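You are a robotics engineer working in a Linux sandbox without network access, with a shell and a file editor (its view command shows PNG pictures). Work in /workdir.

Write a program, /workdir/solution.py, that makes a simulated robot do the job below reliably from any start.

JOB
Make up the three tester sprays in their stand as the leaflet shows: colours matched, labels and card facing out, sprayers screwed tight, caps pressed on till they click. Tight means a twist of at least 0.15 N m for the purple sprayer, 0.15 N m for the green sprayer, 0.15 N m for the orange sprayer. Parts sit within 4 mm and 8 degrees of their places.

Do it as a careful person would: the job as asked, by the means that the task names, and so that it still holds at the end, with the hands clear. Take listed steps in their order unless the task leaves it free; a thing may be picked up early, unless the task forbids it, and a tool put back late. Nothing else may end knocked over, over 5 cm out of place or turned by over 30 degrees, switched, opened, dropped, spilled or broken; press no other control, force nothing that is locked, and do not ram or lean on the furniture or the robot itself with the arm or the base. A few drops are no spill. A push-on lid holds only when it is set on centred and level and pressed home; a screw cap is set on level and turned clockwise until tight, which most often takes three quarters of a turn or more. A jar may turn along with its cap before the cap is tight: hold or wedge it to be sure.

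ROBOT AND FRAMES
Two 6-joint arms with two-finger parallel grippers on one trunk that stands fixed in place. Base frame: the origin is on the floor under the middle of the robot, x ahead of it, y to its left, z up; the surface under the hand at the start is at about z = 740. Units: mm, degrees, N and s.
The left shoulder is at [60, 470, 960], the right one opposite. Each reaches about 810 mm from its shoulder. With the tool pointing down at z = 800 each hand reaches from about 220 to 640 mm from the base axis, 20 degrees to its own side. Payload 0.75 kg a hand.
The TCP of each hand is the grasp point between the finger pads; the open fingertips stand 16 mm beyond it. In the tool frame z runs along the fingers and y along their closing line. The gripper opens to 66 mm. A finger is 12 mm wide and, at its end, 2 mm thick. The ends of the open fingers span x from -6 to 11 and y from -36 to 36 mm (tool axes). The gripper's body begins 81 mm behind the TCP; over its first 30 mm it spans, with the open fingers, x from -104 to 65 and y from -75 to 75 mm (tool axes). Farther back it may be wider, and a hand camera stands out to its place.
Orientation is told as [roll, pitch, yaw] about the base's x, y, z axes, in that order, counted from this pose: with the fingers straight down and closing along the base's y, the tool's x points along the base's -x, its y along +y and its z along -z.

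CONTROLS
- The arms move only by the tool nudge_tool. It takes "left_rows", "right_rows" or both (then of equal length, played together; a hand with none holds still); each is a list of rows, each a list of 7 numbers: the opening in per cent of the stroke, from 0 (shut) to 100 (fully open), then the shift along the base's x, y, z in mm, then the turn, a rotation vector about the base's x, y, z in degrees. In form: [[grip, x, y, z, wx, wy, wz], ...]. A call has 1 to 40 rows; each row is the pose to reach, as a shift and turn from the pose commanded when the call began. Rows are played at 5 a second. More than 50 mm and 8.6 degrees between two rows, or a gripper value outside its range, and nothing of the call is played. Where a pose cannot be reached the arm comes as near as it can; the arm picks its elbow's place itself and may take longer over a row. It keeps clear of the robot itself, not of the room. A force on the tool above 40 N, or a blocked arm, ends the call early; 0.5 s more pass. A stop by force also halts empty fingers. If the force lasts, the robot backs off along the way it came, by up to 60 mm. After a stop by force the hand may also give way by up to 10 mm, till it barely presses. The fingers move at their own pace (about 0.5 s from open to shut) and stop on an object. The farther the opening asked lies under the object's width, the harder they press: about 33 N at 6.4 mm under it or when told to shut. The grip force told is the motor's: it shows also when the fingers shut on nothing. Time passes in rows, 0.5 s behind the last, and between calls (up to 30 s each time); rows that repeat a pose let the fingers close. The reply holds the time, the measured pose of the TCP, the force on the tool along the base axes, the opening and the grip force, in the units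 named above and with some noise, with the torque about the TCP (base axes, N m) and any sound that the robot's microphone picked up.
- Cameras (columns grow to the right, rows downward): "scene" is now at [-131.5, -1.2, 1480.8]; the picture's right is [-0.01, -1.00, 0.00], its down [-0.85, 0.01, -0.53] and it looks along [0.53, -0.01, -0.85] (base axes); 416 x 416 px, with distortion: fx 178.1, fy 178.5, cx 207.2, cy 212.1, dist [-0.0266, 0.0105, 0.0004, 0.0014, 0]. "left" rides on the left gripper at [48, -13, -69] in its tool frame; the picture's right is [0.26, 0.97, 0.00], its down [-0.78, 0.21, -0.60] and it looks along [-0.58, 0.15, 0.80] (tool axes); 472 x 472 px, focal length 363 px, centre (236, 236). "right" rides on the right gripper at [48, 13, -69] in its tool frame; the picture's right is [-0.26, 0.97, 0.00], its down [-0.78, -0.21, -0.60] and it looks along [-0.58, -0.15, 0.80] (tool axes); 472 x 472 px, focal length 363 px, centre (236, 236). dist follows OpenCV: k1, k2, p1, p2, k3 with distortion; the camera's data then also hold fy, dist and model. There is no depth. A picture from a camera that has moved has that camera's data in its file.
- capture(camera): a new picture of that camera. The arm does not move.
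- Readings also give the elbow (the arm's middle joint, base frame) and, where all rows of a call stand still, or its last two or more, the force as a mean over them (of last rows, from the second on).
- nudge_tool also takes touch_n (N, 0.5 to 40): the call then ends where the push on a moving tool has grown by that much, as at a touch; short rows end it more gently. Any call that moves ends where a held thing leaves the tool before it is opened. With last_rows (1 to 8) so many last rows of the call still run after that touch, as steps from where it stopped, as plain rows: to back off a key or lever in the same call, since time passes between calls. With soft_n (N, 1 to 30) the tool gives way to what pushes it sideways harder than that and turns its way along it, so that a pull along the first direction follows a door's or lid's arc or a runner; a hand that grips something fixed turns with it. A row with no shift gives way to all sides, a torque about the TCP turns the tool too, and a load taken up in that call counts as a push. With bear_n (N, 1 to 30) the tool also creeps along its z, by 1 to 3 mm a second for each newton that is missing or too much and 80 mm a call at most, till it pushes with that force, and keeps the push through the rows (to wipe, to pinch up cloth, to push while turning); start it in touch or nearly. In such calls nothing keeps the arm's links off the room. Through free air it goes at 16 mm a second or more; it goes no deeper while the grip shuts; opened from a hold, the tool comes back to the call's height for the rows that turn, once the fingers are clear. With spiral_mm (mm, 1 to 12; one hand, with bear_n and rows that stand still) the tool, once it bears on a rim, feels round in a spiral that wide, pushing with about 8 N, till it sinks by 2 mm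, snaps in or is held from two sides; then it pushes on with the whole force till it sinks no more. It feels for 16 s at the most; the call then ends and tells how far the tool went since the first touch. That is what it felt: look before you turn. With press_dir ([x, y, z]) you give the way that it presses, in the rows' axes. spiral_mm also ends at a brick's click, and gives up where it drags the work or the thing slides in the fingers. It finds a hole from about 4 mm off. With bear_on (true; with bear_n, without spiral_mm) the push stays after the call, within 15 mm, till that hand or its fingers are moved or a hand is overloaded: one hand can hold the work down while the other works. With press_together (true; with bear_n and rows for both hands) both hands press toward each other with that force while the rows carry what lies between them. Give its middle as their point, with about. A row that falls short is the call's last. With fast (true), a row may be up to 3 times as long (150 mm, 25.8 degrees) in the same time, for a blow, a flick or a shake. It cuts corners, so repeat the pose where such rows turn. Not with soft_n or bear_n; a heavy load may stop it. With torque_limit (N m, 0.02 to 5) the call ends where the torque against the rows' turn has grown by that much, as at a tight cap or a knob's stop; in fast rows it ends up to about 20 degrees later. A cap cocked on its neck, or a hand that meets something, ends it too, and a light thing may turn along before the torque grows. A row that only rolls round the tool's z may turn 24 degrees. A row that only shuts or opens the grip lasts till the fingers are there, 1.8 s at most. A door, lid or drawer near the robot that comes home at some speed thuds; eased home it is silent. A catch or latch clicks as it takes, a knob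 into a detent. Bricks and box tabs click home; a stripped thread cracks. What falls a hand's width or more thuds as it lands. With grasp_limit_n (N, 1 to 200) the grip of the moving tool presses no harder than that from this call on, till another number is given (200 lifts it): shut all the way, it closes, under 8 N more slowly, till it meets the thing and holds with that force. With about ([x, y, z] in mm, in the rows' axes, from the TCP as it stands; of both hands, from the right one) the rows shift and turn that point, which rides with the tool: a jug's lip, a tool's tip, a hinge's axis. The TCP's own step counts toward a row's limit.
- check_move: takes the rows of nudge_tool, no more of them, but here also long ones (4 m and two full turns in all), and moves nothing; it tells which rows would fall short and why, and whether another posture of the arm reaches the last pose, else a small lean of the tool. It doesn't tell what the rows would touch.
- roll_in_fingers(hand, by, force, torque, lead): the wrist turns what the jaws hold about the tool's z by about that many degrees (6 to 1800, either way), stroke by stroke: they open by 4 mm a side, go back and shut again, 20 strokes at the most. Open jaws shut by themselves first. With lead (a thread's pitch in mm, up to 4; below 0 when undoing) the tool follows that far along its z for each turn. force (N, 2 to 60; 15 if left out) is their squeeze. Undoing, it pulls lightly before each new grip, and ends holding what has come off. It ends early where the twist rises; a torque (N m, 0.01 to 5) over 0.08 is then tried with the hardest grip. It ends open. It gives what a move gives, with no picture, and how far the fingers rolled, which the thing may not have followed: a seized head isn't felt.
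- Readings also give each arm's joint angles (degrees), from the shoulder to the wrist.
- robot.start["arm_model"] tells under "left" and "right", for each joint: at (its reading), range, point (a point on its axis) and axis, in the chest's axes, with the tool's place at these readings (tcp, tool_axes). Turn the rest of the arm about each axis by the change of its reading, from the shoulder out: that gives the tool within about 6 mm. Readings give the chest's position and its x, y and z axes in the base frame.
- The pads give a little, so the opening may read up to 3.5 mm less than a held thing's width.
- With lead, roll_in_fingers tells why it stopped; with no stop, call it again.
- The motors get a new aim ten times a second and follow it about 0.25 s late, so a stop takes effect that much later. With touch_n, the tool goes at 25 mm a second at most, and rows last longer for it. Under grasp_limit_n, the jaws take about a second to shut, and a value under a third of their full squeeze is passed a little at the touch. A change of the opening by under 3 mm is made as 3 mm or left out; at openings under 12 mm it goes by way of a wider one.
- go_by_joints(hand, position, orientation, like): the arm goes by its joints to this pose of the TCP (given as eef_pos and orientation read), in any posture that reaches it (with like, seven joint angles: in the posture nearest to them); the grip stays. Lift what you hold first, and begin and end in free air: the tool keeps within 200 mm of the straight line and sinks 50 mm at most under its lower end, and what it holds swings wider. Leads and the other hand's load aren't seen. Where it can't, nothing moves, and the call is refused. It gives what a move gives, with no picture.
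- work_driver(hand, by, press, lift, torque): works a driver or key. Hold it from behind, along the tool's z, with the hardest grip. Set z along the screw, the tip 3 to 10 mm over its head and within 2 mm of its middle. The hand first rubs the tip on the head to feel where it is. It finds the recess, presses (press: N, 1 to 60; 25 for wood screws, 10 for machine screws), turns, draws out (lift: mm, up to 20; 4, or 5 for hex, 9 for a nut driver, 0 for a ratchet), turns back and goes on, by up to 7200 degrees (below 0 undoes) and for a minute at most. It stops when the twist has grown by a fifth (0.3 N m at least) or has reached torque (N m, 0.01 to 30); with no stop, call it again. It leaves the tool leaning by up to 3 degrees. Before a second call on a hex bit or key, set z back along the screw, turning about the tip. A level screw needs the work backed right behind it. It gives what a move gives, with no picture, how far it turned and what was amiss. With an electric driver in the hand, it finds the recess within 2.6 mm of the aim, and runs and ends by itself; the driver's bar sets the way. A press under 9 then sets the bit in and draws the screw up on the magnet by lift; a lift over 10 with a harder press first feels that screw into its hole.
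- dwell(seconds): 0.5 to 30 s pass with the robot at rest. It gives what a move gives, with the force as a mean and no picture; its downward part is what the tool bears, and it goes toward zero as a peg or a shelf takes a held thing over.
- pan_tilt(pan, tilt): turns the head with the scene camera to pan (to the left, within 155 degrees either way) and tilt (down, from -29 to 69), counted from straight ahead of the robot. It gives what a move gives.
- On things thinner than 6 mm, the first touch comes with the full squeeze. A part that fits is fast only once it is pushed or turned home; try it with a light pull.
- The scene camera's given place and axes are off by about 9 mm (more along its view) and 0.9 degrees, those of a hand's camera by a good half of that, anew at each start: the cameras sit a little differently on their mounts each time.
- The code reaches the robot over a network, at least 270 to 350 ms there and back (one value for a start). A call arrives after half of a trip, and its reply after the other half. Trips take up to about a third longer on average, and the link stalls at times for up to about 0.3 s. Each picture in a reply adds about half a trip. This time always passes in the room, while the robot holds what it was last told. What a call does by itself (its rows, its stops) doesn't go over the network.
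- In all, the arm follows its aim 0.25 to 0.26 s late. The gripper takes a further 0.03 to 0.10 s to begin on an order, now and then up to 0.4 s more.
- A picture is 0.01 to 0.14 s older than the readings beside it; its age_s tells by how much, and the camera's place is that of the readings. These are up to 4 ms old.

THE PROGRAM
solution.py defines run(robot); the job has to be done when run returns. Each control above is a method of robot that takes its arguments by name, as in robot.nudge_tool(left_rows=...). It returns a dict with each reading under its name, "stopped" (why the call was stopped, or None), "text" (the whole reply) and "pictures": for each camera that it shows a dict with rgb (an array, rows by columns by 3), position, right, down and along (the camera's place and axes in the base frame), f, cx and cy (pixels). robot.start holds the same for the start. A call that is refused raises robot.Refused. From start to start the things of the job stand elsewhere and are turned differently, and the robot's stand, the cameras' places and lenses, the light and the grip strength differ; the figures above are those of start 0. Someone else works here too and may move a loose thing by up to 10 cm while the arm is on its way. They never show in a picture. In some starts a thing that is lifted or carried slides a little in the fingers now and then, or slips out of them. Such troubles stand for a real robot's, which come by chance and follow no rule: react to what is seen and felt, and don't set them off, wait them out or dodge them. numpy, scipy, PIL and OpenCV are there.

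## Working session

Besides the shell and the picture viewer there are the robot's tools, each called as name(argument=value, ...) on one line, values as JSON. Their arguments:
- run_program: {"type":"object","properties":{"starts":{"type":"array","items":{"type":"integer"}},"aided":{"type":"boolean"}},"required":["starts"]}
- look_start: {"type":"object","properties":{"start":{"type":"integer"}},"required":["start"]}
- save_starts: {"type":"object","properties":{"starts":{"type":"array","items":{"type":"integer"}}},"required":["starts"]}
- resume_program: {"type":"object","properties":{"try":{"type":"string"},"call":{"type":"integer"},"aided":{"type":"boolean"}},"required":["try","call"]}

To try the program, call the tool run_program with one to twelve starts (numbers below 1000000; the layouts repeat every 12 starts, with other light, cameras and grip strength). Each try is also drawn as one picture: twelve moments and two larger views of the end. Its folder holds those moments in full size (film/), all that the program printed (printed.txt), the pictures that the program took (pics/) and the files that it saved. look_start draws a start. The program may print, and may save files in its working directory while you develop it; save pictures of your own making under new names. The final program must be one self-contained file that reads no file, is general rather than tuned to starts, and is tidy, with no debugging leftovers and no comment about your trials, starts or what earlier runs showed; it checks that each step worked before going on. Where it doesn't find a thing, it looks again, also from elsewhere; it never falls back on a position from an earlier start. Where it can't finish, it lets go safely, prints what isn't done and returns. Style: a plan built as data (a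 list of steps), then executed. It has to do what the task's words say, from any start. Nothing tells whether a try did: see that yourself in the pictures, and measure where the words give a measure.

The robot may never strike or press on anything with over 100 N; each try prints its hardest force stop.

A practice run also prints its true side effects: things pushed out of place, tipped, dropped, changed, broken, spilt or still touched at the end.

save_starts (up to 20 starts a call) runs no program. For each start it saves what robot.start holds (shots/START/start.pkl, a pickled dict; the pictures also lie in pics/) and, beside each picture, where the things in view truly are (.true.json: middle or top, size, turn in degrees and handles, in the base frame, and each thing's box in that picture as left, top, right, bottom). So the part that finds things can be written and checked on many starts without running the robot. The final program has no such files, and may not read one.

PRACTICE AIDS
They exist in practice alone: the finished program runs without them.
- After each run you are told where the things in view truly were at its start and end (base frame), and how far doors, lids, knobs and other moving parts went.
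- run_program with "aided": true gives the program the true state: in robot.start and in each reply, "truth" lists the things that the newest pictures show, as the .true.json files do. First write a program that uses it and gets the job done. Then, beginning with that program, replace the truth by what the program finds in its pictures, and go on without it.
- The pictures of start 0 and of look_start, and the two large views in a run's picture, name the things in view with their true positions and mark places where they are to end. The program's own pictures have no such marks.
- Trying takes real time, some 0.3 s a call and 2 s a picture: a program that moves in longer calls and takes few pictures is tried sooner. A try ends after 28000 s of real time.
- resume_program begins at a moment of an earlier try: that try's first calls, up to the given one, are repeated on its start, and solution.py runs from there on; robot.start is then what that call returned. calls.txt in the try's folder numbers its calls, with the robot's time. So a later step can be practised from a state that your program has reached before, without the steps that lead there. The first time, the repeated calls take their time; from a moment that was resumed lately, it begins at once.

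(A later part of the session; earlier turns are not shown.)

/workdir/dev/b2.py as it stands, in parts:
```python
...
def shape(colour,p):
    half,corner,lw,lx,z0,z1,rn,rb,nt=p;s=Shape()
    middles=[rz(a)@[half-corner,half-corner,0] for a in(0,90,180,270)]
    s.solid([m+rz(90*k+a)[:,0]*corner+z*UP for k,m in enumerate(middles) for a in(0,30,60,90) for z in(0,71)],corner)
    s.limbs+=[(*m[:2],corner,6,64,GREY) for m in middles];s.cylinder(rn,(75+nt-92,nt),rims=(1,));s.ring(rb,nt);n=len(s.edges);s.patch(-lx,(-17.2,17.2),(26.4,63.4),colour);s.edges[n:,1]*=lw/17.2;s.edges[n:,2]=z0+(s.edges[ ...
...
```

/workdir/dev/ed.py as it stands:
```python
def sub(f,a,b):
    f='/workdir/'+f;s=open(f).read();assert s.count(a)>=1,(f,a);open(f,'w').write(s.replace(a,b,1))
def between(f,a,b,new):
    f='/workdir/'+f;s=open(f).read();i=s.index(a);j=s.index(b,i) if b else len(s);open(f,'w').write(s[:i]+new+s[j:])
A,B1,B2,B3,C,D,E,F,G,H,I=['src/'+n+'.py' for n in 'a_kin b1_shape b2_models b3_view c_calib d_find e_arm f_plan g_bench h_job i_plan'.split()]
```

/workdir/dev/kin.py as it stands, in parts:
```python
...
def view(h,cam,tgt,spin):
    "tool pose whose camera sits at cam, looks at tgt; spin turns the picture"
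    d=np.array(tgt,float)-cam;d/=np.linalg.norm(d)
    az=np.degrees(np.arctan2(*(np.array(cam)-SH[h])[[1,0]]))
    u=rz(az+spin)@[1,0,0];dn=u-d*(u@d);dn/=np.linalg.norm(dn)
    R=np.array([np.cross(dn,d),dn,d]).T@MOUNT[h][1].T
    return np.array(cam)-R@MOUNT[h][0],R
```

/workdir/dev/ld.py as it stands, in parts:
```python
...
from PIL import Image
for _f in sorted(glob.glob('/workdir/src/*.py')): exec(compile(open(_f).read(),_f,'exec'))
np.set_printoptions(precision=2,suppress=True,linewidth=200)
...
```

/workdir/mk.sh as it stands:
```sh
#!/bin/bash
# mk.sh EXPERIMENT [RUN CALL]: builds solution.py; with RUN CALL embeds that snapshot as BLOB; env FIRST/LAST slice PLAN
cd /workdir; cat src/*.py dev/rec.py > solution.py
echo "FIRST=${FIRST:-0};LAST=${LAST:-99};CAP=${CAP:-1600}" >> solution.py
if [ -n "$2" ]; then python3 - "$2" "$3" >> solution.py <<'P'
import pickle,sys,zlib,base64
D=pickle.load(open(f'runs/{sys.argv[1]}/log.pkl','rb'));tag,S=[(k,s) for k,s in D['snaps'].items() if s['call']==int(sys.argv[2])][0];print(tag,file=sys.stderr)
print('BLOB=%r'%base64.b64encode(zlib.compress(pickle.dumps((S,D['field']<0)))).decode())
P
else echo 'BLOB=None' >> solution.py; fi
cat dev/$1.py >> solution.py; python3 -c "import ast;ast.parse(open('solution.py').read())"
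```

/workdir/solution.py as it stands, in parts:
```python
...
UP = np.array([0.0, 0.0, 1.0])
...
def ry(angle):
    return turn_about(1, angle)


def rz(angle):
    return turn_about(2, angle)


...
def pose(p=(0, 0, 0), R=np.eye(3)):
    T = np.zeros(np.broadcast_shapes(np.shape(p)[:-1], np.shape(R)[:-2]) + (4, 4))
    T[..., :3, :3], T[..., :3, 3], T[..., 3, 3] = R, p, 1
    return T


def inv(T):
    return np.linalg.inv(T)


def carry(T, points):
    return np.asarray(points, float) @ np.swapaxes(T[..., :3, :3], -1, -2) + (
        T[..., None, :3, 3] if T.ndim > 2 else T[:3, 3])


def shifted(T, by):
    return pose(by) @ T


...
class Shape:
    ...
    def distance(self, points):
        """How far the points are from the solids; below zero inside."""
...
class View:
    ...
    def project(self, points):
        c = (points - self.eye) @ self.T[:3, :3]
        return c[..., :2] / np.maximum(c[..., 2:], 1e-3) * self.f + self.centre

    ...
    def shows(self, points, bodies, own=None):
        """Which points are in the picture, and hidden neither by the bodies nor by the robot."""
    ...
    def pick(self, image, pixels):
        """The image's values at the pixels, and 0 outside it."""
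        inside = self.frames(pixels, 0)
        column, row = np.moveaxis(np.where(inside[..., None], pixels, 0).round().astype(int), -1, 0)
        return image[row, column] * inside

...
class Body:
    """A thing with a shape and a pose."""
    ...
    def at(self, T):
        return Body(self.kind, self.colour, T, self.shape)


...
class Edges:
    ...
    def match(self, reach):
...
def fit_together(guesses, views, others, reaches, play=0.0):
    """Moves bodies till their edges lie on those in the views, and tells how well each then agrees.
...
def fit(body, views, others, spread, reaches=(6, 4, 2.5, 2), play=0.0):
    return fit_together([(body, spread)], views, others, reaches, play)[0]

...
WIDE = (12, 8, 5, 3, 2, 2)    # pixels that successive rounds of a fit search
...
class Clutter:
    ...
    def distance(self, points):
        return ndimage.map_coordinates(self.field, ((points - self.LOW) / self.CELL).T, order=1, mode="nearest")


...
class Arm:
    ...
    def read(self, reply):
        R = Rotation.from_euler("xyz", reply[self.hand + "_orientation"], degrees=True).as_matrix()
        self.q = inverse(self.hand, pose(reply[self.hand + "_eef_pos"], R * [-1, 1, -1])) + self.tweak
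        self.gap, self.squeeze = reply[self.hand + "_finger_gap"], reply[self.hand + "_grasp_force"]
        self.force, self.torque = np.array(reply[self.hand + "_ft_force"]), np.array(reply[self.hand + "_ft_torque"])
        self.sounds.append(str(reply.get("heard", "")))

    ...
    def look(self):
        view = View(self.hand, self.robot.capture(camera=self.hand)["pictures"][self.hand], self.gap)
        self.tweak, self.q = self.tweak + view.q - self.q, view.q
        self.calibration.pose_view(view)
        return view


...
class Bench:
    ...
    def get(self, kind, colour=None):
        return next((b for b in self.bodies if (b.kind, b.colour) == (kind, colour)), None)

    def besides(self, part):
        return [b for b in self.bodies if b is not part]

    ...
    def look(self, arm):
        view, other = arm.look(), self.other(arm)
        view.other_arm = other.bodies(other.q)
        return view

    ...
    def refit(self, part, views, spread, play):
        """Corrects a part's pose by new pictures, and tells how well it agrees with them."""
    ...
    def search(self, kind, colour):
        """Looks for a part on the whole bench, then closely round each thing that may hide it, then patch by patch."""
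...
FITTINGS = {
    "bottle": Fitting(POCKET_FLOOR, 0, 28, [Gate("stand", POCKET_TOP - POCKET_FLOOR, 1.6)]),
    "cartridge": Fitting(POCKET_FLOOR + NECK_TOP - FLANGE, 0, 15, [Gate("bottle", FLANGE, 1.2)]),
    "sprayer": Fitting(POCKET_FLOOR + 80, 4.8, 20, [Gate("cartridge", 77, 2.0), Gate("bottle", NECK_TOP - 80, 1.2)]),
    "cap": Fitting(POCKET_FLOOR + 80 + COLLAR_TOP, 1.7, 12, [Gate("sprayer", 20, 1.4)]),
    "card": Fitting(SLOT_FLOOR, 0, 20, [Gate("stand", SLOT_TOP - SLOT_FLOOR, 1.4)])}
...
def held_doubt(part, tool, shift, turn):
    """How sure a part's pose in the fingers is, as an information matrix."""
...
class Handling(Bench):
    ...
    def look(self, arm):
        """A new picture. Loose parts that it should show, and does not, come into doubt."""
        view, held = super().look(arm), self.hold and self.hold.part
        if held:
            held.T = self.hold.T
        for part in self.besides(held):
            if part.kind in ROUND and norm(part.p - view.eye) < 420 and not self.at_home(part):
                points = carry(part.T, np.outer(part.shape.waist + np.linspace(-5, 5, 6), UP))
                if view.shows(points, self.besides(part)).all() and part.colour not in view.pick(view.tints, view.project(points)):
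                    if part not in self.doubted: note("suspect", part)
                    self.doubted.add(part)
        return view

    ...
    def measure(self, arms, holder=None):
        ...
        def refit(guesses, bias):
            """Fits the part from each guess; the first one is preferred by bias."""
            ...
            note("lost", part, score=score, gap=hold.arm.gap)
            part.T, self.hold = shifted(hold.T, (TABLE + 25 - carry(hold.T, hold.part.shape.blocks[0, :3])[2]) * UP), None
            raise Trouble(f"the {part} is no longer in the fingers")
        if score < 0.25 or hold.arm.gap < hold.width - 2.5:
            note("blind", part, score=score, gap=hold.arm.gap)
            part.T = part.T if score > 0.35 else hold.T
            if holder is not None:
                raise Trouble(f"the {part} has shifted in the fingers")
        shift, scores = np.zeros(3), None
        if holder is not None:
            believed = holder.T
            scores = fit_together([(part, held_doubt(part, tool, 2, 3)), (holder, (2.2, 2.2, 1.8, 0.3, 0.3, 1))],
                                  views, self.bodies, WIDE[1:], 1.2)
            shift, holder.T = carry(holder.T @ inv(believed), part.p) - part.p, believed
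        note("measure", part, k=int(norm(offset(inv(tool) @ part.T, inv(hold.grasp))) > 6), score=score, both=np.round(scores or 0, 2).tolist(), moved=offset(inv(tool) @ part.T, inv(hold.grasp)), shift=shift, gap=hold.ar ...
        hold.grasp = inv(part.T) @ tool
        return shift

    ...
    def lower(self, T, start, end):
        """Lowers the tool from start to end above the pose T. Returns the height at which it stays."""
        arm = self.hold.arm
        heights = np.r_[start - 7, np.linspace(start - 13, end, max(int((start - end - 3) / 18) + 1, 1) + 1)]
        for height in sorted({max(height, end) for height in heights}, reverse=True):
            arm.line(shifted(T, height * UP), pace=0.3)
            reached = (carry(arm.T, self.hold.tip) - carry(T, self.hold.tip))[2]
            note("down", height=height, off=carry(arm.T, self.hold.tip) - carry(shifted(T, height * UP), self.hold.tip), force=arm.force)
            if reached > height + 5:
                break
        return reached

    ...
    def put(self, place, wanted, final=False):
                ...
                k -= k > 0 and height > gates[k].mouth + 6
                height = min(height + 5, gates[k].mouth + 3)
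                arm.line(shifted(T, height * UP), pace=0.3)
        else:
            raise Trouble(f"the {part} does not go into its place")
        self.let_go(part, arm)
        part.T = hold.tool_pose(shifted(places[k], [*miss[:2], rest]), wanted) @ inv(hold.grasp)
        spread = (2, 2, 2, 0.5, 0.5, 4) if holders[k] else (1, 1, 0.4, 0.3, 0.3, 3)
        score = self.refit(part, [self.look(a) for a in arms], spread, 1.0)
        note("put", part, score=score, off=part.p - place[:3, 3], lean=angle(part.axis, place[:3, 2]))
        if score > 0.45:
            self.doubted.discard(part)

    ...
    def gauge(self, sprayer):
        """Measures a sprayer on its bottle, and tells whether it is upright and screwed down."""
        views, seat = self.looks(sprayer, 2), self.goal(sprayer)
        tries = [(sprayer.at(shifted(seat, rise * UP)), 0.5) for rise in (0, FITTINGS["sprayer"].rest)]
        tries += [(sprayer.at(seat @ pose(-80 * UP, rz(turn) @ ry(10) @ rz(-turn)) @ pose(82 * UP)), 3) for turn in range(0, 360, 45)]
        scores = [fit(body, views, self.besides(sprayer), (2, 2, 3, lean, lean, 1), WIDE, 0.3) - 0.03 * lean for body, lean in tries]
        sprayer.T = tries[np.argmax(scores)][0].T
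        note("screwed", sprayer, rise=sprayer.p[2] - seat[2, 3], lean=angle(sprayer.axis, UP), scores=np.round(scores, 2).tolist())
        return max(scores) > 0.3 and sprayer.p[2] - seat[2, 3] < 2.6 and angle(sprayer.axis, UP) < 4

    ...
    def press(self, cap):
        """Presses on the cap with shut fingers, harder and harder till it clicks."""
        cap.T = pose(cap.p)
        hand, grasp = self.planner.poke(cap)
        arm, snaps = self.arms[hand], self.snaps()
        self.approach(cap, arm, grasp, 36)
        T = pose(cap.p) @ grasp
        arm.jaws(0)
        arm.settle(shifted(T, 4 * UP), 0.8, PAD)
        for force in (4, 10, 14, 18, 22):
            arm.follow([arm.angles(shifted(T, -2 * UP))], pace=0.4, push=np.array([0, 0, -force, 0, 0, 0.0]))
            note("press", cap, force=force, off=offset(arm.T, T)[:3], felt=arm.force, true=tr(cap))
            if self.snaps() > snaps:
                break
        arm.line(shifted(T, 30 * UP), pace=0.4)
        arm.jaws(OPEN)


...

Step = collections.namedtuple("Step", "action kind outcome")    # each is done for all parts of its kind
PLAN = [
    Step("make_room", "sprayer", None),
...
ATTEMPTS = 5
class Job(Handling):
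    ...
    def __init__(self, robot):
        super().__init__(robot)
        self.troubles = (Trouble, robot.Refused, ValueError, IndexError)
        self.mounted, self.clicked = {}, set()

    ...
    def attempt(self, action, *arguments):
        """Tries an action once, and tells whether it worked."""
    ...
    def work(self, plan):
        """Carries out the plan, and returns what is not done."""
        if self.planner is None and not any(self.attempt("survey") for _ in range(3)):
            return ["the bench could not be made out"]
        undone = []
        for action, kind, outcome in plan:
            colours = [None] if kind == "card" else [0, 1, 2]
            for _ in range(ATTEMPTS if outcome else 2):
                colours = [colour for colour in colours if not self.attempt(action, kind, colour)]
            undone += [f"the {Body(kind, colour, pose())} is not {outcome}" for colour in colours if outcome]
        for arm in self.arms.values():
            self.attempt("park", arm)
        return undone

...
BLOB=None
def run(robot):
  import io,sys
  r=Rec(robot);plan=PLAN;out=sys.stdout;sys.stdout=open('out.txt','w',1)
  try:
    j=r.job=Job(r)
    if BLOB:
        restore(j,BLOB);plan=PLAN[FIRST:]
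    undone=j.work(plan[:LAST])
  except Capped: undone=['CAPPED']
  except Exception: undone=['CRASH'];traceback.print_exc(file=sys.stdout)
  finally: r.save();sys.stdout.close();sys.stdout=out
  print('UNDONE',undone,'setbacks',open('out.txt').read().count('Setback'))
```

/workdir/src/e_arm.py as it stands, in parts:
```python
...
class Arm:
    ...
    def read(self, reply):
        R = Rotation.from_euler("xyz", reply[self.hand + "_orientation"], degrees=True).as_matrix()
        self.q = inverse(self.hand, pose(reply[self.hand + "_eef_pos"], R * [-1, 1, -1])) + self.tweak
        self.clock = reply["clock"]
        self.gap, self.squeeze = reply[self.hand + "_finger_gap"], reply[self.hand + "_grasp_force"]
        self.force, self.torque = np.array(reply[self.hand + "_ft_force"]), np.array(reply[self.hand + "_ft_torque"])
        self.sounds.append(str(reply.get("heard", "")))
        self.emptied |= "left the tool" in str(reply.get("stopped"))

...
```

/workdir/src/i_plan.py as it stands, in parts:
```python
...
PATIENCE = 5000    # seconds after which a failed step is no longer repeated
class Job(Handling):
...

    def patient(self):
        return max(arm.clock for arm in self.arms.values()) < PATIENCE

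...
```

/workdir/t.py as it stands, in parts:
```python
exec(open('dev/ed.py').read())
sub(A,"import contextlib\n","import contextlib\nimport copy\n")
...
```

```bash
cd /workdir && cat src/d_find.py
```

```text
# ---------------------------------------------------------- finding things

BENCH_LOW, BENCH_HIGH = np.array([170.0, -680]), np.array([860.0, 380])
ON_TABLE = (4, 4, 0.7, 0.3, 0.3, 6)
ANYHOW = (3, 3, 3, 8, 8, 8)
WIDE = (12, 8, 5, 3, 2, 2)    # pixels that successive rounds of a fit search


def sweep(views, z, cell):
    """The edges that the views agree on in the level plane at z, as complex numbers of twice their angle."""
    size = ((BENCH_HIGH - BENCH_LOW) / cell).astype(int)
    plane = np.array([[cell, 0, BENCH_LOW[0]], [0, cell, BENCH_LOW[1]], [0, 0, z]])
    total, count = np.zeros(size[::-1], np.complex64), np.zeros(size[::-1], np.float32)
    for view in views:
        camera = view.T[:3, :3].T @ (plane - np.outer(view.eye, UP))
        warp = np.array([[view.f, 0, view.centre[0]], [0, view.f, view.centre[1]], [0, 0, 1]]) @ camera
        flat, weight = (cv2.warpPerspective(image, warp, tuple(size), flags=cv2.INTER_LINEAR | cv2.WARP_INVERSE_MAP)
                        for image in (view.channels[GREY] / np.float32(1000), view.clear.astype(np.float32)))
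        depth = np.add.outer(camera[2, 1] * np.arange(size[1]), camera[2, 0] * np.arange(size[0])) + camera[2, 2]
        weight = cv2.erode(weight, None) * np.clip((520 - depth) / 200, 0, 1).astype(np.float32) * (depth > 0)
        slope = cv2.Sobel(flat, -1, 1, 0) + 1j * cv2.Sobel(flat, -1, 0, 1)
        total += weight * slope ** 2 / (abs(slope) ** 2 + 0.2 ** 2)
        count += weight
    return total / (count + 1)


def outline_places(views, shape, levels, yaws, cell=1.5, most=1):
    """Where on the table the shape's edges at these levels show best: a list of (score, pose)."""
    fields, best, turns = [sweep(views, TABLE + level, cell) for level in levels], 0, 0
    for yaw in yaws:
        score = 0
        for level, field in zip(levels, fields):
            edges = shape.edges[(abs(shape.edges[:, 2] - level) < 0.1) & (shape.edges[:, 5] == 0)]
            half = int(norm(edges[:, :2]).max() / cell) + 2
            kernel = np.zeros((2 * half + 1,) * 2, np.complex64)
            column, row = (edges[:, :3] @ rz(yaw).T / cell + half).round().astype(int).T[:2]
            np.add.at(kernel, (row, column), -np.exp(2j * np.radians(heading(edges[:, 3:6]) + yaw)) / len(edges))
            score += sum(cv2.filter2D(part(field).copy(), -1, part(kernel).copy()) for part in (np.real, np.imag))
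        best, turns = np.maximum(best, score / len(levels)), np.where(score / len(levels) > best, yaw, turns)
    peaks = np.argwhere((best == ndimage.maximum_filter(best, int(40 / cell))) & (best > 0))
    places = [(best[r, c], pose([*BENCH_LOW + cell * np.array([c, r]), TABLE], rz(turns[r, c]))) for r, c in peaks]
    return sorted(places, key=lambda place: -place[0])[:most]


def hue_shares(views, points, facing, bodies):
    """For each view that faces the points, the share of them that shows in each hue."""
    shares = np.zeros((len(views), RED + 1))
    for view, share in zip(views, shares):
        if angle(view.eye - points.mean(0), facing) < 80:
            hues = view.pick(view.hues, view.project(points))[view.shows(points, bodies)]
            share += np.bincount(hues, minlength=RED + 1) / len(points)
    return shares


def face_points(x, ys, zs):
    return np.array(list(itertools.product([x], np.linspace(*ys, 6), np.linspace(*zs, 4))))


def read_pockets(views, stand, bodies):
    """The colour of each pocket's label."""
    shares = [hue_shares(views, carry(stand.T, face_points(-29, (y - 20, y + 20), (11, 23))), -stand.T[:3, 0], bodies).sum(0)
              for y in POCKET_YS]
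    return max(itertools.permutations(range(3)), key=lambda order: sum(s[c] for s, c in zip(shares, order)))


def read_label(views, bottle, bodies):
    """Gives the bottle its colour and turn if a face shows a label with white round it, and tells whether one does."""
    evidence = np.zeros((4, 3))
    turned = bottle.T @ pose(R=rz(np.arange(4) * 90.0))
    places = carry(turned, face_points(-21, (-15, 15), (29, 61)))
    margins = carry(turned, np.r_[face_points(-21, (-12, 12), (6, 18)), face_points(-14, (-10, 10), (73, 80))])
    for view in views:
        shown = view.shows(places.reshape(-1, 3), [b for b in bodies if b is not bottle]).reshape(4, -1)
        shown = shown * np.clip(4 * np.sum(unit(view.eye - places.mean(1)) * -turned[:, :3, 0], 1) - 0.5, 0, 1)[:, None]
        tints, round_it = (view.pick(view.tints, view.project(points)) for points in (places, margins))
        for colour in range(3):
            plain = ((round_it == colour) & view.frames(view.project(margins))).mean(1) < 0.2
            evidence[:, colour] += plain * (shown * ((tints == colour) - 0.3)).mean(1)
    face, colour = np.unravel_index(evidence.argmax(), evidence.shape)
    if evidence.max() > 0.15:
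        bottle.T, bottle.colour, bottle.shape = turned[face], int(colour), SHAPES["bottle", colour]
    return evidence.max() > 0.15


def unexplained(view, colour, bodies):
    """Masks of a colour's pixels, and of the pixels that no known thing of that colour accounts for."""
    fresh = view.clear.copy()
    for body in bodies:
        if colour in body.shape.edges[:, 6]:
            edges = body.shape.edges[body.shape.edges[:, 6] == colour]
            points = carry(body.T, edges[:, :3])
            if ((points - view.eye) @ view.T[:3, 2]).min() > 10 and view.shows(points, [body], body.shape).any():
                hull = cv2.convexHull(view.project(points).round().astype(np.int32))
                cv2.fillConvexPoly(fresh, hull, 0)
                cv2.polylines(fresh, [hull], True, 0, 5)
    return (view.hues == colour) & (fresh > 0), fresh > 0


def colour_spots(views, masks, bodies):
    """Places where blobs of several views meet, the best attested first."""
    blobs = []
    for k, (view, (mask, _)) in enumerate(zip(views, masks)):
        closed = cv2.morphologyEx(mask.astype(np.uint8), cv2.MORPH_CLOSE, np.ones((5, 5)))
        _, _, stats, centres = cv2.connectedComponentsWithStats(closed)
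        blobs += [(k, area / view.f ** 2, *view.eye, *view.rays(centre))
                  for area, centre in zip(stats[1:, 4], centres[1:]) if area > 40]
    blobs = np.reshape(blobs, (-1, 8))
    a, b = (blobs[k] for k in np.nonzero(blobs[:, :1] < blobs[:, 0]))
    base, cosine = b[:, 2:5] - a[:, 2:5], np.sum(a[:, 5:] * b[:, 5:], 1)
    on_a, on_b = np.sum(base * a[:, 5:], 1), np.sum(base * b[:, 5:], 1)
    far_a, far_b = np.array([on_a - cosine * on_b, cosine * on_a - on_b]) / np.maximum(1 - cosine ** 2, 1e-6)
    p, q = a[:, 2:5] + far_a[:, None] * a[:, 5:], b[:, 2:5] + far_b[:, None] * b[:, 5:]
    areas, points = np.array([a[:, 1] * far_a ** 2, b[:, 1] * far_b ** 2]), (p + q) / 2
    points = points[(norm(p - q) < 10) & (cosine < 0.992) & (np.minimum(far_a, far_b) > 50) & (areas.min(0) > 120)
                    & (areas.max(0) < 2600) & (abs(points[:, 2] - TABLE - 75) < 75)
                    & (points[:, :2] > BENCH_LOW).all(1) & (points[:, :2] < BENCH_HIGH).all(1)]
    spots = []
    while len(points):
        near = norm(points[:, None] - points) < 7
        spot = points[near[near.sum(1).argmax()]].mean(0)
        points = points[norm(points - spot) > 14]
        ball = spot + 5 * np.r_[np.eye(3), -np.eye(3)]
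        shown = np.array([v.pick(m[0], v.project(ball)).mean() for v, m in zip(views, masks)
                          if v.pick(m[1], v.project(ball)).all() and v.shows(spot[None], bodies).all()])
        if (shown > 0.3).sum() >= 2 and shown.mean() > 0.4:
            spots.append(spot)
    return spots


class Silhouettes:
    """Rays of the nearest views round a spot, and which of them show the colour."""

    def __init__(self, views, masks, bodies, spot):
        origins, rays, coloured = [], [], []
        grid = np.stack(np.meshgrid(*[np.linspace(-33, 33, 25)] * 2), -1).reshape(-1, 2)
        for view, (mask, fresh) in sorted(zip(views, masks), key=lambda pair: norm(pair[0].eye - spot)):
            points = spot + grid @ along(view.eye - spot)[:, :2].T
            pixels = view.project(points)
            keep = view.pick(fresh, pixels) & (norm(grid) < 34)
            if len(rays) < 6 and view.pick(mask, pixels)[norm(grid) < 10].mean() > 0.25:
                keep[keep] = view.shows(points[keep], bodies)
                origins.append(points[keep] - spot)
                rays.append(unit(points[keep] - view.eye))
                coloured.append(view.pick(mask, pixels[keep]))
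        self.spot = spot
        self.origins, self.rays = (np.concatenate(x + [np.zeros((0, 3))]).astype(np.float32) for x in (origins, rays))
        self.coloured = np.concatenate(coloured + [np.zeros(0, bool)])

    def overlap(self, shape, places, axes):
        """Intersection over union with the coloured part of a round shape, for each of its poses."""
        places, axes = (places - self.spot).astype(np.float32), axes.astype(np.float32)
        height = axes @ self.origins.T - np.sum(places * axes, 1)[:, None]
        climb = axes @ self.rays.T + np.float32(1e-7)
        A = np.maximum(1 - climb ** 2, np.float32(1e-6))
        mid = (places @ self.rays.T - np.sum(self.origins * self.rays, 1) + height * climb) / A
        passing = (np.sum(self.origins ** 2, 1) - 2 * places @ self.origins.T + np.sum(places ** 2, 1)[:, None]
                   - height ** 2) / A - mid ** 2
        first = {True: np.float32(np.inf), False: np.float32(np.inf)}
        for _, _, radius, low, high, channel in shape.limbs:
            half = np.sqrt(np.maximum(radius ** 2 / A - passing, 0))
            ends = (low - height) / climb, (high - height) / climb
            enter, leave = np.maximum(mid - half, np.minimum(*ends)), np.minimum(mid + half, np.maximum(*ends))
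            first[channel == GREY] = np.minimum(first[channel == GREY], np.where(enter < leave, enter, np.inf))
        painted = first[False] < first[True]
        return (painted & self.coloured).sum(1) / np.maximum((painted | self.coloured).sum(1), 1)

    def best_pose(self, shape):
        """The overlap and the pose that a random search ends with."""
        rng = np.random.default_rng(0)
        axes = unit(np.r_[[UP] * 3, rng.normal(size=(90, 3)), rz(np.arange(0, 360, 20.0))[..., 0]])
        centres = self.spot + np.outer(np.r_[6, 12, np.zeros(len(axes) - 2)], UP)
        for shift, turn in ((2.5, 0.25), (1.6, 0.16), (1.0, 0.1), (0.6, 0.05), (0, 0)):
            scores = self.overlap(shape, centres - shape.waist * axes, axes)
            best = np.argsort(-scores)[:5]
            spread = np.r_[0, np.ones(13)][:, None, None]
            centres = (centres[best] + spread * shift * rng.normal(size=(14, 5, 3))).reshape(-1, 3)
            axes = unit(axes[best] + spread * turn * rng.normal(size=(14, 5, 3))).reshape(-1, 3)
        return scores.max(), pose(centres[0] - shape.waist * axes[0], along(axes[0]))


def end_for_end(part):
    """The round part turned over, with its coloured part in the same place."""
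    return part.at(part.T @ pose(2 * part.shape.waist * UP, rx(180)))


def looks_reversed(views, cap, bodies):
    """Whether the views show the cap's dark hollow at the end that is taken for its top, or none at the other."""
    votes, around = 0.0, rz(np.arange(0, 360, 20.0))[..., 0]
    for view, (height, side) in itertools.product(views, ((0, -1), (25, 1))):
        inner, rim = (carry(cap.T, around * radius + height * UP) for radius in (5, 11.5))
        facing = side * unit(view.eye - inner.mean(0)) @ cap.axis
        if facing > 0.2 and view.shows(inner, [b for b in bodies if b is not cap]).all():
            light = view.rgb.max(2)
            within, without = (view.pick(light, view.project(points)) for points in (inner, rim))
            dimmed = 1 - np.median(within) / (1 + np.percentile(without, 70))
            votes += side * facing * np.clip(dimmed - 0.52, -0.2, 0.2) / norm(view.eye - cap.p)
    return votes > 0 if votes else cap.axis[2] < -0.5


def guess_round_parts(views, colour, kinds, bodies):
    """What the views may show of these kinds and this colour besides the known bodies: (merit, part), best first."""
    masks = [unexplained(v, colour, bodies) for v in views]
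    guesses = []
    for spot in colour_spots(views, masks, bodies)[:25]:
        silhouettes = Silhouettes(views, masks, bodies, spot)
        for kind in kinds:
            overlap, T = silhouettes.best_pose(SHAPES[kind, colour])
            part = Body(kind, colour, T)
            if overlap > 0.62:
                ways = [part] if kind == "cap" else [part, end_for_end(part)]
                guesses += [(overlap + fit(way, views, bodies, ANYHOW), way) for way in ways]
    best = []
    for merit, part in sorted(guesses, key=lambda guess: -guess[0]):
        if all(part.kind != b.kind and b.shape.distance(carry(inv(b.T), [part.core]))[0] > 3 for _, b in best):
            best.append((merit, end_for_end(part) if part.kind == "cap" and looks_reversed(views, part, bodies) else part))
    return best


def find_fixture(views, kind, level, yaws, bodies):
    """The best fitting thing of this kind that stands on the table, and how well it fits."""
    found = [Body(kind, None, T) for _, T in outline_places(views, SHAPES[kind, None], [level], yaws, most=5)]
    scores = [fit(body, views, bodies, ON_TABLE) for body in found]
    return found[np.argmax(scores)], max(scores)


def find_card(views, bodies):
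    """The card in its foot: how well the two fit, the foot and the card."""
    found = []
    for outline, T in outline_places(views, SHAPES["foot", None], (2.8, 24), np.arange(0, 180, 4.0), most=4):
        foot = Body("foot", None, T)
        merit = outline + fit(foot, views, bodies, ON_TABLE, WIDE[1:])
        for card in (Body("card", None, foot.T @ pose(FOOT_FLOOR * UP, rz(turn))) for turn in (0, 180)):
            score = fit(card, views, bodies + [foot], (1, 2, 1, 0.5, 3, 1))
            red = hue_shares(views, carry(card.T, face_points(-1, (-45, 45), (30, 52))), -card.T[:3, 0], bodies)[:, RED]
            found.append((merit + score + min(red.max(), 0.3), foot, card))
    return max(found, key=lambda entry: entry[0])


def standing_bottles(views):
    """Poses at which the views may show an upright bottle."""
    places = outline_places(views, SHAPES["bottle", None], [NECK_TOP], [0], cell=1.0, most=8)
    return [T @ pose(R=rz(turn)) for score, T in places for turn in (0, 30, 60) if score > 0.36]


def lying_outline(middles, eye, yaw):
    """For bottles that lie at these places: points of the outline seen from eye, and its normals there."""
    ahead, aside, rays = rz(yaw)[:, 0], rz(yaw)[:, 1], unit(middles - eye)
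    lines = [(ahead, side, (-26, -17, -8, 0, 8, 17, 26), [0, 12.3, 12.3], 8.7) for side in (-1, 1)]
    lines += [(ahead, side, (47, 54), [0, 0, 0], 11.3) for side in (-1, 1)]
    lines += [(across, 0, (-10, 0, 10), [26.3, 12.3, 12.3], 8.7) for across in (aside, UP)]
    for way, side, stops, halves, radius in lines:
        normals = unit(np.cross(way, rays))
        normals *= side or -np.sign(normals @ ahead)[:, None]
        touch = middles + radius * normals + (np.sign((normals @ rz(yaw)).round(6)) * halves) @ rz(yaw).T
        yield touch + np.multiply.outer(stops, way)[:, None], normals


def lying_bottles(views, bodies, cell=4.0):
    """Poses at which the views may show a bottle on its side."""
    grid = np.stack(np.meshgrid(*map(np.arange, BENCH_LOW, BENCH_HIGH, (cell, cell)), [TABLE + 21]), -1)[:, :, 0]
    yaws, count = np.arange(0, 360, 9.0), np.zeros(grid.shape[:2])
    scores = np.zeros((len(yaws), *count.shape), np.float32)
    for view in views:
        grey, bare = view.channels[GREY] / np.float32(1000), cv2.erode(view.bare(bodies, 1), np.ones((7, 7)))
        slope = cv2.Sobel(grey, -1, 1, 0) + 1j * cv2.Sobel(grey, -1, 0, 1)
        field = ndimage.gaussian_filter(bare * slope ** 2 / (abs(slope) ** 2 + 0.12 ** 2), 2)
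        seen = (view.pick(bare, view.project(grid)) > 0) & (norm(grid - view.eye) < 430)
        count += seen
        for yaw, score in zip(yaws, scores):
            for points, normals in lying_outline(grid[seen], view.eye, yaw):
                turn = unit(normals @ view.T[:3, :2]) @ [1, -1j]
                score[seen] += (view.pick(field, view.project(points)).sum(0) * turn ** 2).real
    best = scores.max(0) / (count + 1) * (count > 1)
    peaks = np.argwhere((best == ndimage.maximum_filter(best, 5)) & (best > 0))
    return [pose(grid[r, c], rz(yaws[scores[:, r, c].argmax()] + turn) @ ry(90)) @ pose(-35 * UP)
            for r, c in sorted(peaks, key=lambda peak: -best[tuple(peak)])[:8] for turn in (0, 180)]


def find_bottles(views, bodies, places):
    """The bottles that the views show at some of these poses: (score, bottle), best first, with the labels not yet read."""
    bottles = [Body("bottle", None, T) for T in places]
    bottles = [bottle for bottle in bottles if all(b.shape.distance(carry(inv(b.T), [bottle.core]))[0] > 12 for b in bodies)]
    scores = [fit(bottle, views, bodies, (3, 3, 0.7, 0.3, 0.3, 15), WIDE[1:]) for bottle in bottles]
    found = []
    for score, bottle in sorted(zip(scores, bottles), key=lambda pair: -pair[0]):
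        if all(norm(b.core - bottle.core) > 36 for _, b in found):
            found.append((score, bottle))
    return found


class Clutter:
    """The distance to what is no part of the job: the leaflet, the wall, and any ground that is not seen to be bare."""
    LOW, CELL, SIZE = np.array([100.0, -760, TABLE]), 10.0, (90, 152, 45)
    SIDE_WALL = -650.0

    def __init__(self, views, cloud, bodies):
        cells = self.LOW + self.CELL * np.moveaxis(np.indices(self.SIZE), 0, -1)
        depth, aside = self.leaflet(cloud, cells)
        filled = (np.maximum(depth, aside) < 0) & (cells[..., 2] < TABLE + 290)
        bold, unseen = self.ground(views, cells[:, :, 2:7], bodies)
        apart = np.min([b.shape.distance(carry(inv(b.T), cells[:, :, 2].reshape(-1, 3))) for b in bodies], 0).reshape(self.SIZE[:2])
        bold = ndimage.binary_opening(bold.all(2) & (np.minimum(np.maximum(depth, aside)[:, :, 2], apart) > 30), np.ones((2, 2)))
        unseen = ndimage.binary_opening(unseen[:, :, :3].all(2), np.ones((5, 5)))
        heights = np.maximum.reduce([150 * ndimage.binary_dilation(bold), 110 * (cells[:, :, 0, 0] < 170),
                                     unseen * np.where(cells[:, :, 0, 0] > 620, 330, 150 * (cells[:, :, 0, 0] > 300))])
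        filled |= cells[..., 2] < TABLE + heights[..., None]
        self.field = ndimage.distance_transform_edt(~filled, self.CELL) - self.CELL / 2

    @staticmethod
    def ground(views, cells, bodies):
        """Which cells look dark or vivid from nearly everywhere, and which are in no picture."""
        votes, seen, framed = np.zeros((3,) + cells.shape[:-1])
        for view in views:
            pixels, bare = view.project(cells), view.bare(bodies, 4)
            framed += view.pick(view.clear, pixels)
            seen += view.pick(bare, pixels)
            votes += view.pick(bare * cv2.morphologyEx(bare * view.bold, cv2.MORPH_CLOSE, np.ones((33, 33))), pixels)
        return (votes >= 2) & (votes > 0.65 * seen), framed == 0

    @staticmethod
    def leaflet(cloud, cells):
        """How far the cells lie before the leaning A3 board that bears most features, and beside it."""
        cloud = cloud[cloud[:, 2] > TABLE + 15]
        picks = cloud[np.random.default_rng(0).integers(len(cloud), size=(600, 3))]
        normals = unit(np.cross(picks[:, 1] - picks[:, 0], picks[:, 2] - picks[:, 0]))
        on = (abs(np.einsum("kni,ki->kn", cloud - picks[:, :1], normals)) < 3) & (abs(abs(normals[:, 2:]) - 0.4) < 0.25)
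        points = cloud[on[on.sum(1).argmax()]]
        middle = points.mean(0)
        normal = np.linalg.svd(points - middle)[2][2]
        normal *= np.sign(normal[2])
        rightward = unit(np.cross(UP, normal))
        spread, across = np.sort((points - middle) @ rightward), (cells - middle) @ rightward
        margin = np.percentile(max(np.split(spread, np.flatnonzero(np.diff(spread) > 45) + 1), key=len), 1)
        return (cells - middle) @ normal, abs(across - margin - 198) - 222

    def distance(self, points):
        apart = ndimage.map_coordinates(self.field, ((points - self.LOW) / self.CELL).T, order=1, mode="nearest")
        return np.minimum(apart, points[:, 1] - self.SIDE_WALL)
```

```bash
cd /workdir && cat > /tmp/e2.py <<'EOF'
exec(open('dev/ed.py').read())
between(I,"    def patient(self)","def run(robot)",'''    def carry_out(self, step, colours):
        """Does a step for the parts of these colours, and returns those for which it has not worked."""
        for _ in range(ATTEMPTS if step.outcome else 2):
            colours = [colour for colour in colours if not self.attempt(step.action, step.kind, colour)]
            if max(arm.clock for arm in self.arms.values()) > PATIENCE:
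                break
        return colours

    def work(self, plan):
        """Carries out the plan up to the first step that cannot be done, and returns what is not done."""
        if self.planner is None and not any(self.attempt("survey") for _ in range(3)):
            return ["the bench could not be made out"]
        undone = []
        for step in plan:
            colours = [None] if step.kind == "card" else [0, 1, 2]
            if not undone:
                colours = self.carry_out(step, colours)
            if step.outcome:
                undone += [f"the {Body(step.kind, colour, pose())} is not {step.outcome}" for colour in colours]
        for arm in self.arms.values():
            self.attempt("park", arm)
        return undone


''')
sub(I,"(Trouble, robot.Refused, ValueError, IndexError)","(Trouble, robot.Refused, ArithmeticError, LookupError, ValueError, cv2.error)")
sub(I,'''Step = collections.namedtuple("Step", "action kind outcome")    # each is done for all parts of its kind
''','''# Each step is done for all parts of its kind. One with no outcome only prepares, and may fail.
Step = collections.namedtuple("Step", "action kind outcome")
''')
sub(I,"""        def ""","""        def """) if False else None
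sub(H,"""        shift, scores = np.zeros(3), None
""","""        shift = np.zeros(3)
""")
sub(H,"""            scores = fit_together([(part, held_doubt(part, tool, 2, 3)), (holder, (2.2, 2.2, 1.8, 0.3, 0.3, 1))],
                                  views, self.bodies, WIDE[1:], 1.2)
""","""            fit_together([(part, held_doubt(part, tool, 2, 3)), (holder, (2.2, 2.2, 1.8, 0.3, 0.3, 1))],
                         views, self.bodies, WIDE[1:], 1.2)
""")
sub(H," both=np.round(scores or 0, 2).tolist(),","")
sub(H,'''        score = self.refit(part, [self.look(a) for a in arms], spread, 1.0)''','''        score = self.refit(part, [self.look(a) for a in arms], spread, 1.0)''')
EOF
python3 /tmp/e2.py && cat > dev/final.py <<'EOF'
"""Builds the final solution.py from src/ (drops the dev-only log lines)."""
import glob,re,ast
text=''.join(open(f).read() for f in sorted(glob.glob('/workdir/src/*.py')))
keep=[l for l in text.split('\n') if not re.match(r'\s*(if [^:]*: )?(note|snap|traceback\.print_exc)\(',l)]
text='\n'.join(keep).replace('if self.planner is None and not any(self.attempt','if not any(self.attempt')
text=re.sub(r'([^\n])\n\n(# -{10,})',r'\1\n\n\n\2',text)
text=re.sub(r'\n{4,}','\n\n\n',text)
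assert not re.search(r'\b(note|snap|tr)\(|traceback|REC\b',text)
ast.parse(text);open('/workdir/solution.py','w').write(text)
print(len(text.split('\n')),'lines; longest',max(map(len,text.split('\n'))))
EOF
python3 dev/final.py; python3 -m pyflakes solution.py 2>&1 | head; python3 - <<'EOF'
import ast,builtins,re
src=open('/workdir/solution.py').read();t=ast.parse(src)
# unused locals / defs
for f in ast.walk(t):
    if isinstance(f,ast.FunctionDef):
        st={n.id for n in ast.walk(f) if isinstance(n,ast.Name) and isinstance(n.ctx,ast.Store)}
        ld={n.id for n in ast.walk(f) if isinstance(n,ast.Name) and isinstance(n.ctx,ast.Load)}
        u=st-ld-{'_'}
        if u: print('unused local',f.name,u)
        a={x.arg for x in f.args.args}-ld-{'self'}
        if a: print('unused arg',f.name,a)
        if len(re.findall(r'\b'+f.name+r'\b',src))<2: print('unused def',f.name)
for n in t.body:
    if isinstance(n,ast.Assign):
        for x in ast.walk(n.targets[0]):
            if isinstance(x,ast.Name) and len(re.findall(r'\b'+x.id+r'\b',src))<2: print('unused const',x.id)
for a in set(re.findall(r'self\.(\w+)',src)):
    if len(re.findall(r'\b'+a+r'\b',src))<2: print('attr once',a)
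print([i+1 for i,l in enumerate(src.split('\n')) if len(l)>130])
EOF
grep -n "\.force\b\|\.squeeze\b" solution.py
```

```text
2429 lines; longest 134
python3.13: No module named pyflakes
unused local hue_shares {'share'}
unused def run
unused def __str__
[1131, 1979, 2180, 2181]
1216:        self.gap, self.squeeze = reply[self.hand + "_finger_gap"], reply[self.hand + "_grasp_force"]
1217:        self.force, self.torque = np.array(reply[self.hand + "_ft_force"]), np.array(reply[self.hand + "_ft_torque"])
2021:        if arm.squeeze < 0.6 * min(force, 25):
2040:        self.grip(part, arm, part.T @ leg.first, leg.width, FITTINGS[part.kind].squeeze)
```

```bash
cd /workdir && sed -n '1131p;1979p;2180p;2181p' solution.py && cat > /tmp/e3.py <<'EOF'
exec(open('dev/ed.py').read())
sub(E,'''        self.force, self.torque = np.array(reply[self.hand + "_ft_force"]), np.array(reply[self.hand + "_ft_torque"])
''','''        self.torque = np.array(reply[self.hand + "_ft_torque"])
''')
sub(E,'''        self.clock = reply["clock"]
''','')
sub(E,'''        self.torque = np.array(reply[self.hand + "_ft_torque"])
''','''        self.torque, self.clock = np.array(reply[self.hand + "_ft_torque"]), reply["clock"]
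''')
sub(H,"force=arm.force)","force=REC.log[-1][2].get(arm.hand+'_ft_force'))")
sub(H,"felt=arm.force,","felt=REC.log[-1][2].get(arm.hand+'_ft_force'),")
sub(D,'''        apart = np.min([b.shape.distance(carry(inv(b.T), cells[:, :, 2].reshape(-1, 3))) for b in bodies], 0).reshape(self.SIZE[:2])
        bold = ndimage.binary_opening(bold.all(2) & (np.minimum(np.maximum(depth, aside)[:, :, 2], apart) > 30), np.ones((2, 2)))
''','''        apart = np.min([b.shape.distance(carry(inv(b.T), cells[:, :, 2].reshape(-1, 3))) for b in bodies], 0)
        apart = np.minimum(apart.reshape(self.SIZE[:2]), np.maximum(depth, aside)[:, :, 2])
        bold = ndimage.binary_opening(bold.all(2) & (apart > 30), np.ones((2, 2)))
''')
sub(G,"        view, held","        view, held") if False else None
sub(H,'''                if view.shows(points, self.besides(part)).all() and part.colour not in view.pick(view.tints, view.project(points)):
''','''                tints = view.pick(view.tints, view.project(points))
                if part.colour not in tints and view.shows(points, self.besides(part)).all():
''')
sub(H,'''        tries = [(sprayer.at(shifted(seat, rise * UP)), 0.5) for rise in (0, FITTINGS["sprayer"].rest)]
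        tries += [(sprayer.at(seat @ pose(-80 * UP, rz(turn) @ ry(10) @ rz(-turn)) @ pose(82 * UP)), 3) for turn in range(0, 360, 45)]
        scores = [fit(body, views, self.besides(sprayer), (2, 2, 3, lean, lean, 1), WIDE, 0.3) - 0.03 * lean for body, lean in tries]
''','''        upright = [shifted(seat, rise * UP) for rise in (0, FITTINGS["sprayer"].rest)]
        leaning = [seat @ pose(-80 * UP, rz(turn) @ ry(10) @ rz(-turn)) @ pose(82 * UP) for turn in range(0, 360, 45)]
        tries = [(sprayer.at(T), 0.5) for T in upright] + [(sprayer.at(T), 3) for T in leaning]
        scores = [fit(body, views, self.besides(sprayer), (2, 2, 3, lean, lean, 1), WIDE, 0.3) - 0.03 * lean
                  for body, lean in tries]
''')
EOF
python3 /tmp/e3.py && python3 dev/final.py && ./mk.sh full && python3 dev/dry.py plan 78 && mkdir -p bak/src_026 && cp src/*.py bak/src_026/
df -h /workdir | tail -1; du -sh runs
```

```text
        apart = np.min([b.shape.distance(carry(inv(b.T), cells[:, :, 2].reshape(-1, 3))) for b in bodies], 0).reshape(self.SIZE[:2])
                if view.shows(points, self.besides(part)).all() and part.colour not in view.pick(view.tints, view.project(points)):
        tries += [(sprayer.at(seat @ pose(-80 * UP, rz(turn) @ ry(10) @ rz(-turn)) @ pose(82 * UP)), 3) for turn in range(0, 360, 45)]
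        scores = [fit(body, views, self.besides(sprayer), (2, 2, 3, lean, lean, 1), WIDE, 0.3) - 0.03 * lean for body, lean in tries]
2432 lines; longest 130
6 32s pbot:7l30 gbot:infl170> LR2.9left gbot:12l0> gbot:6r20 obot:11l10> obot:6r10 pcar:10r40 gcar:8r20 ocar:8r10 pspr:12r60 Tl75 gspr:8r50 Tr100 ospr:9r80 Tr125 pcap:8l30 gcap:7r20 ocap:13l0> ocap:7r10 ccar:9r50 []
/dev/vda        252G  7.2G   74G   9% /
5.7G	runs
```

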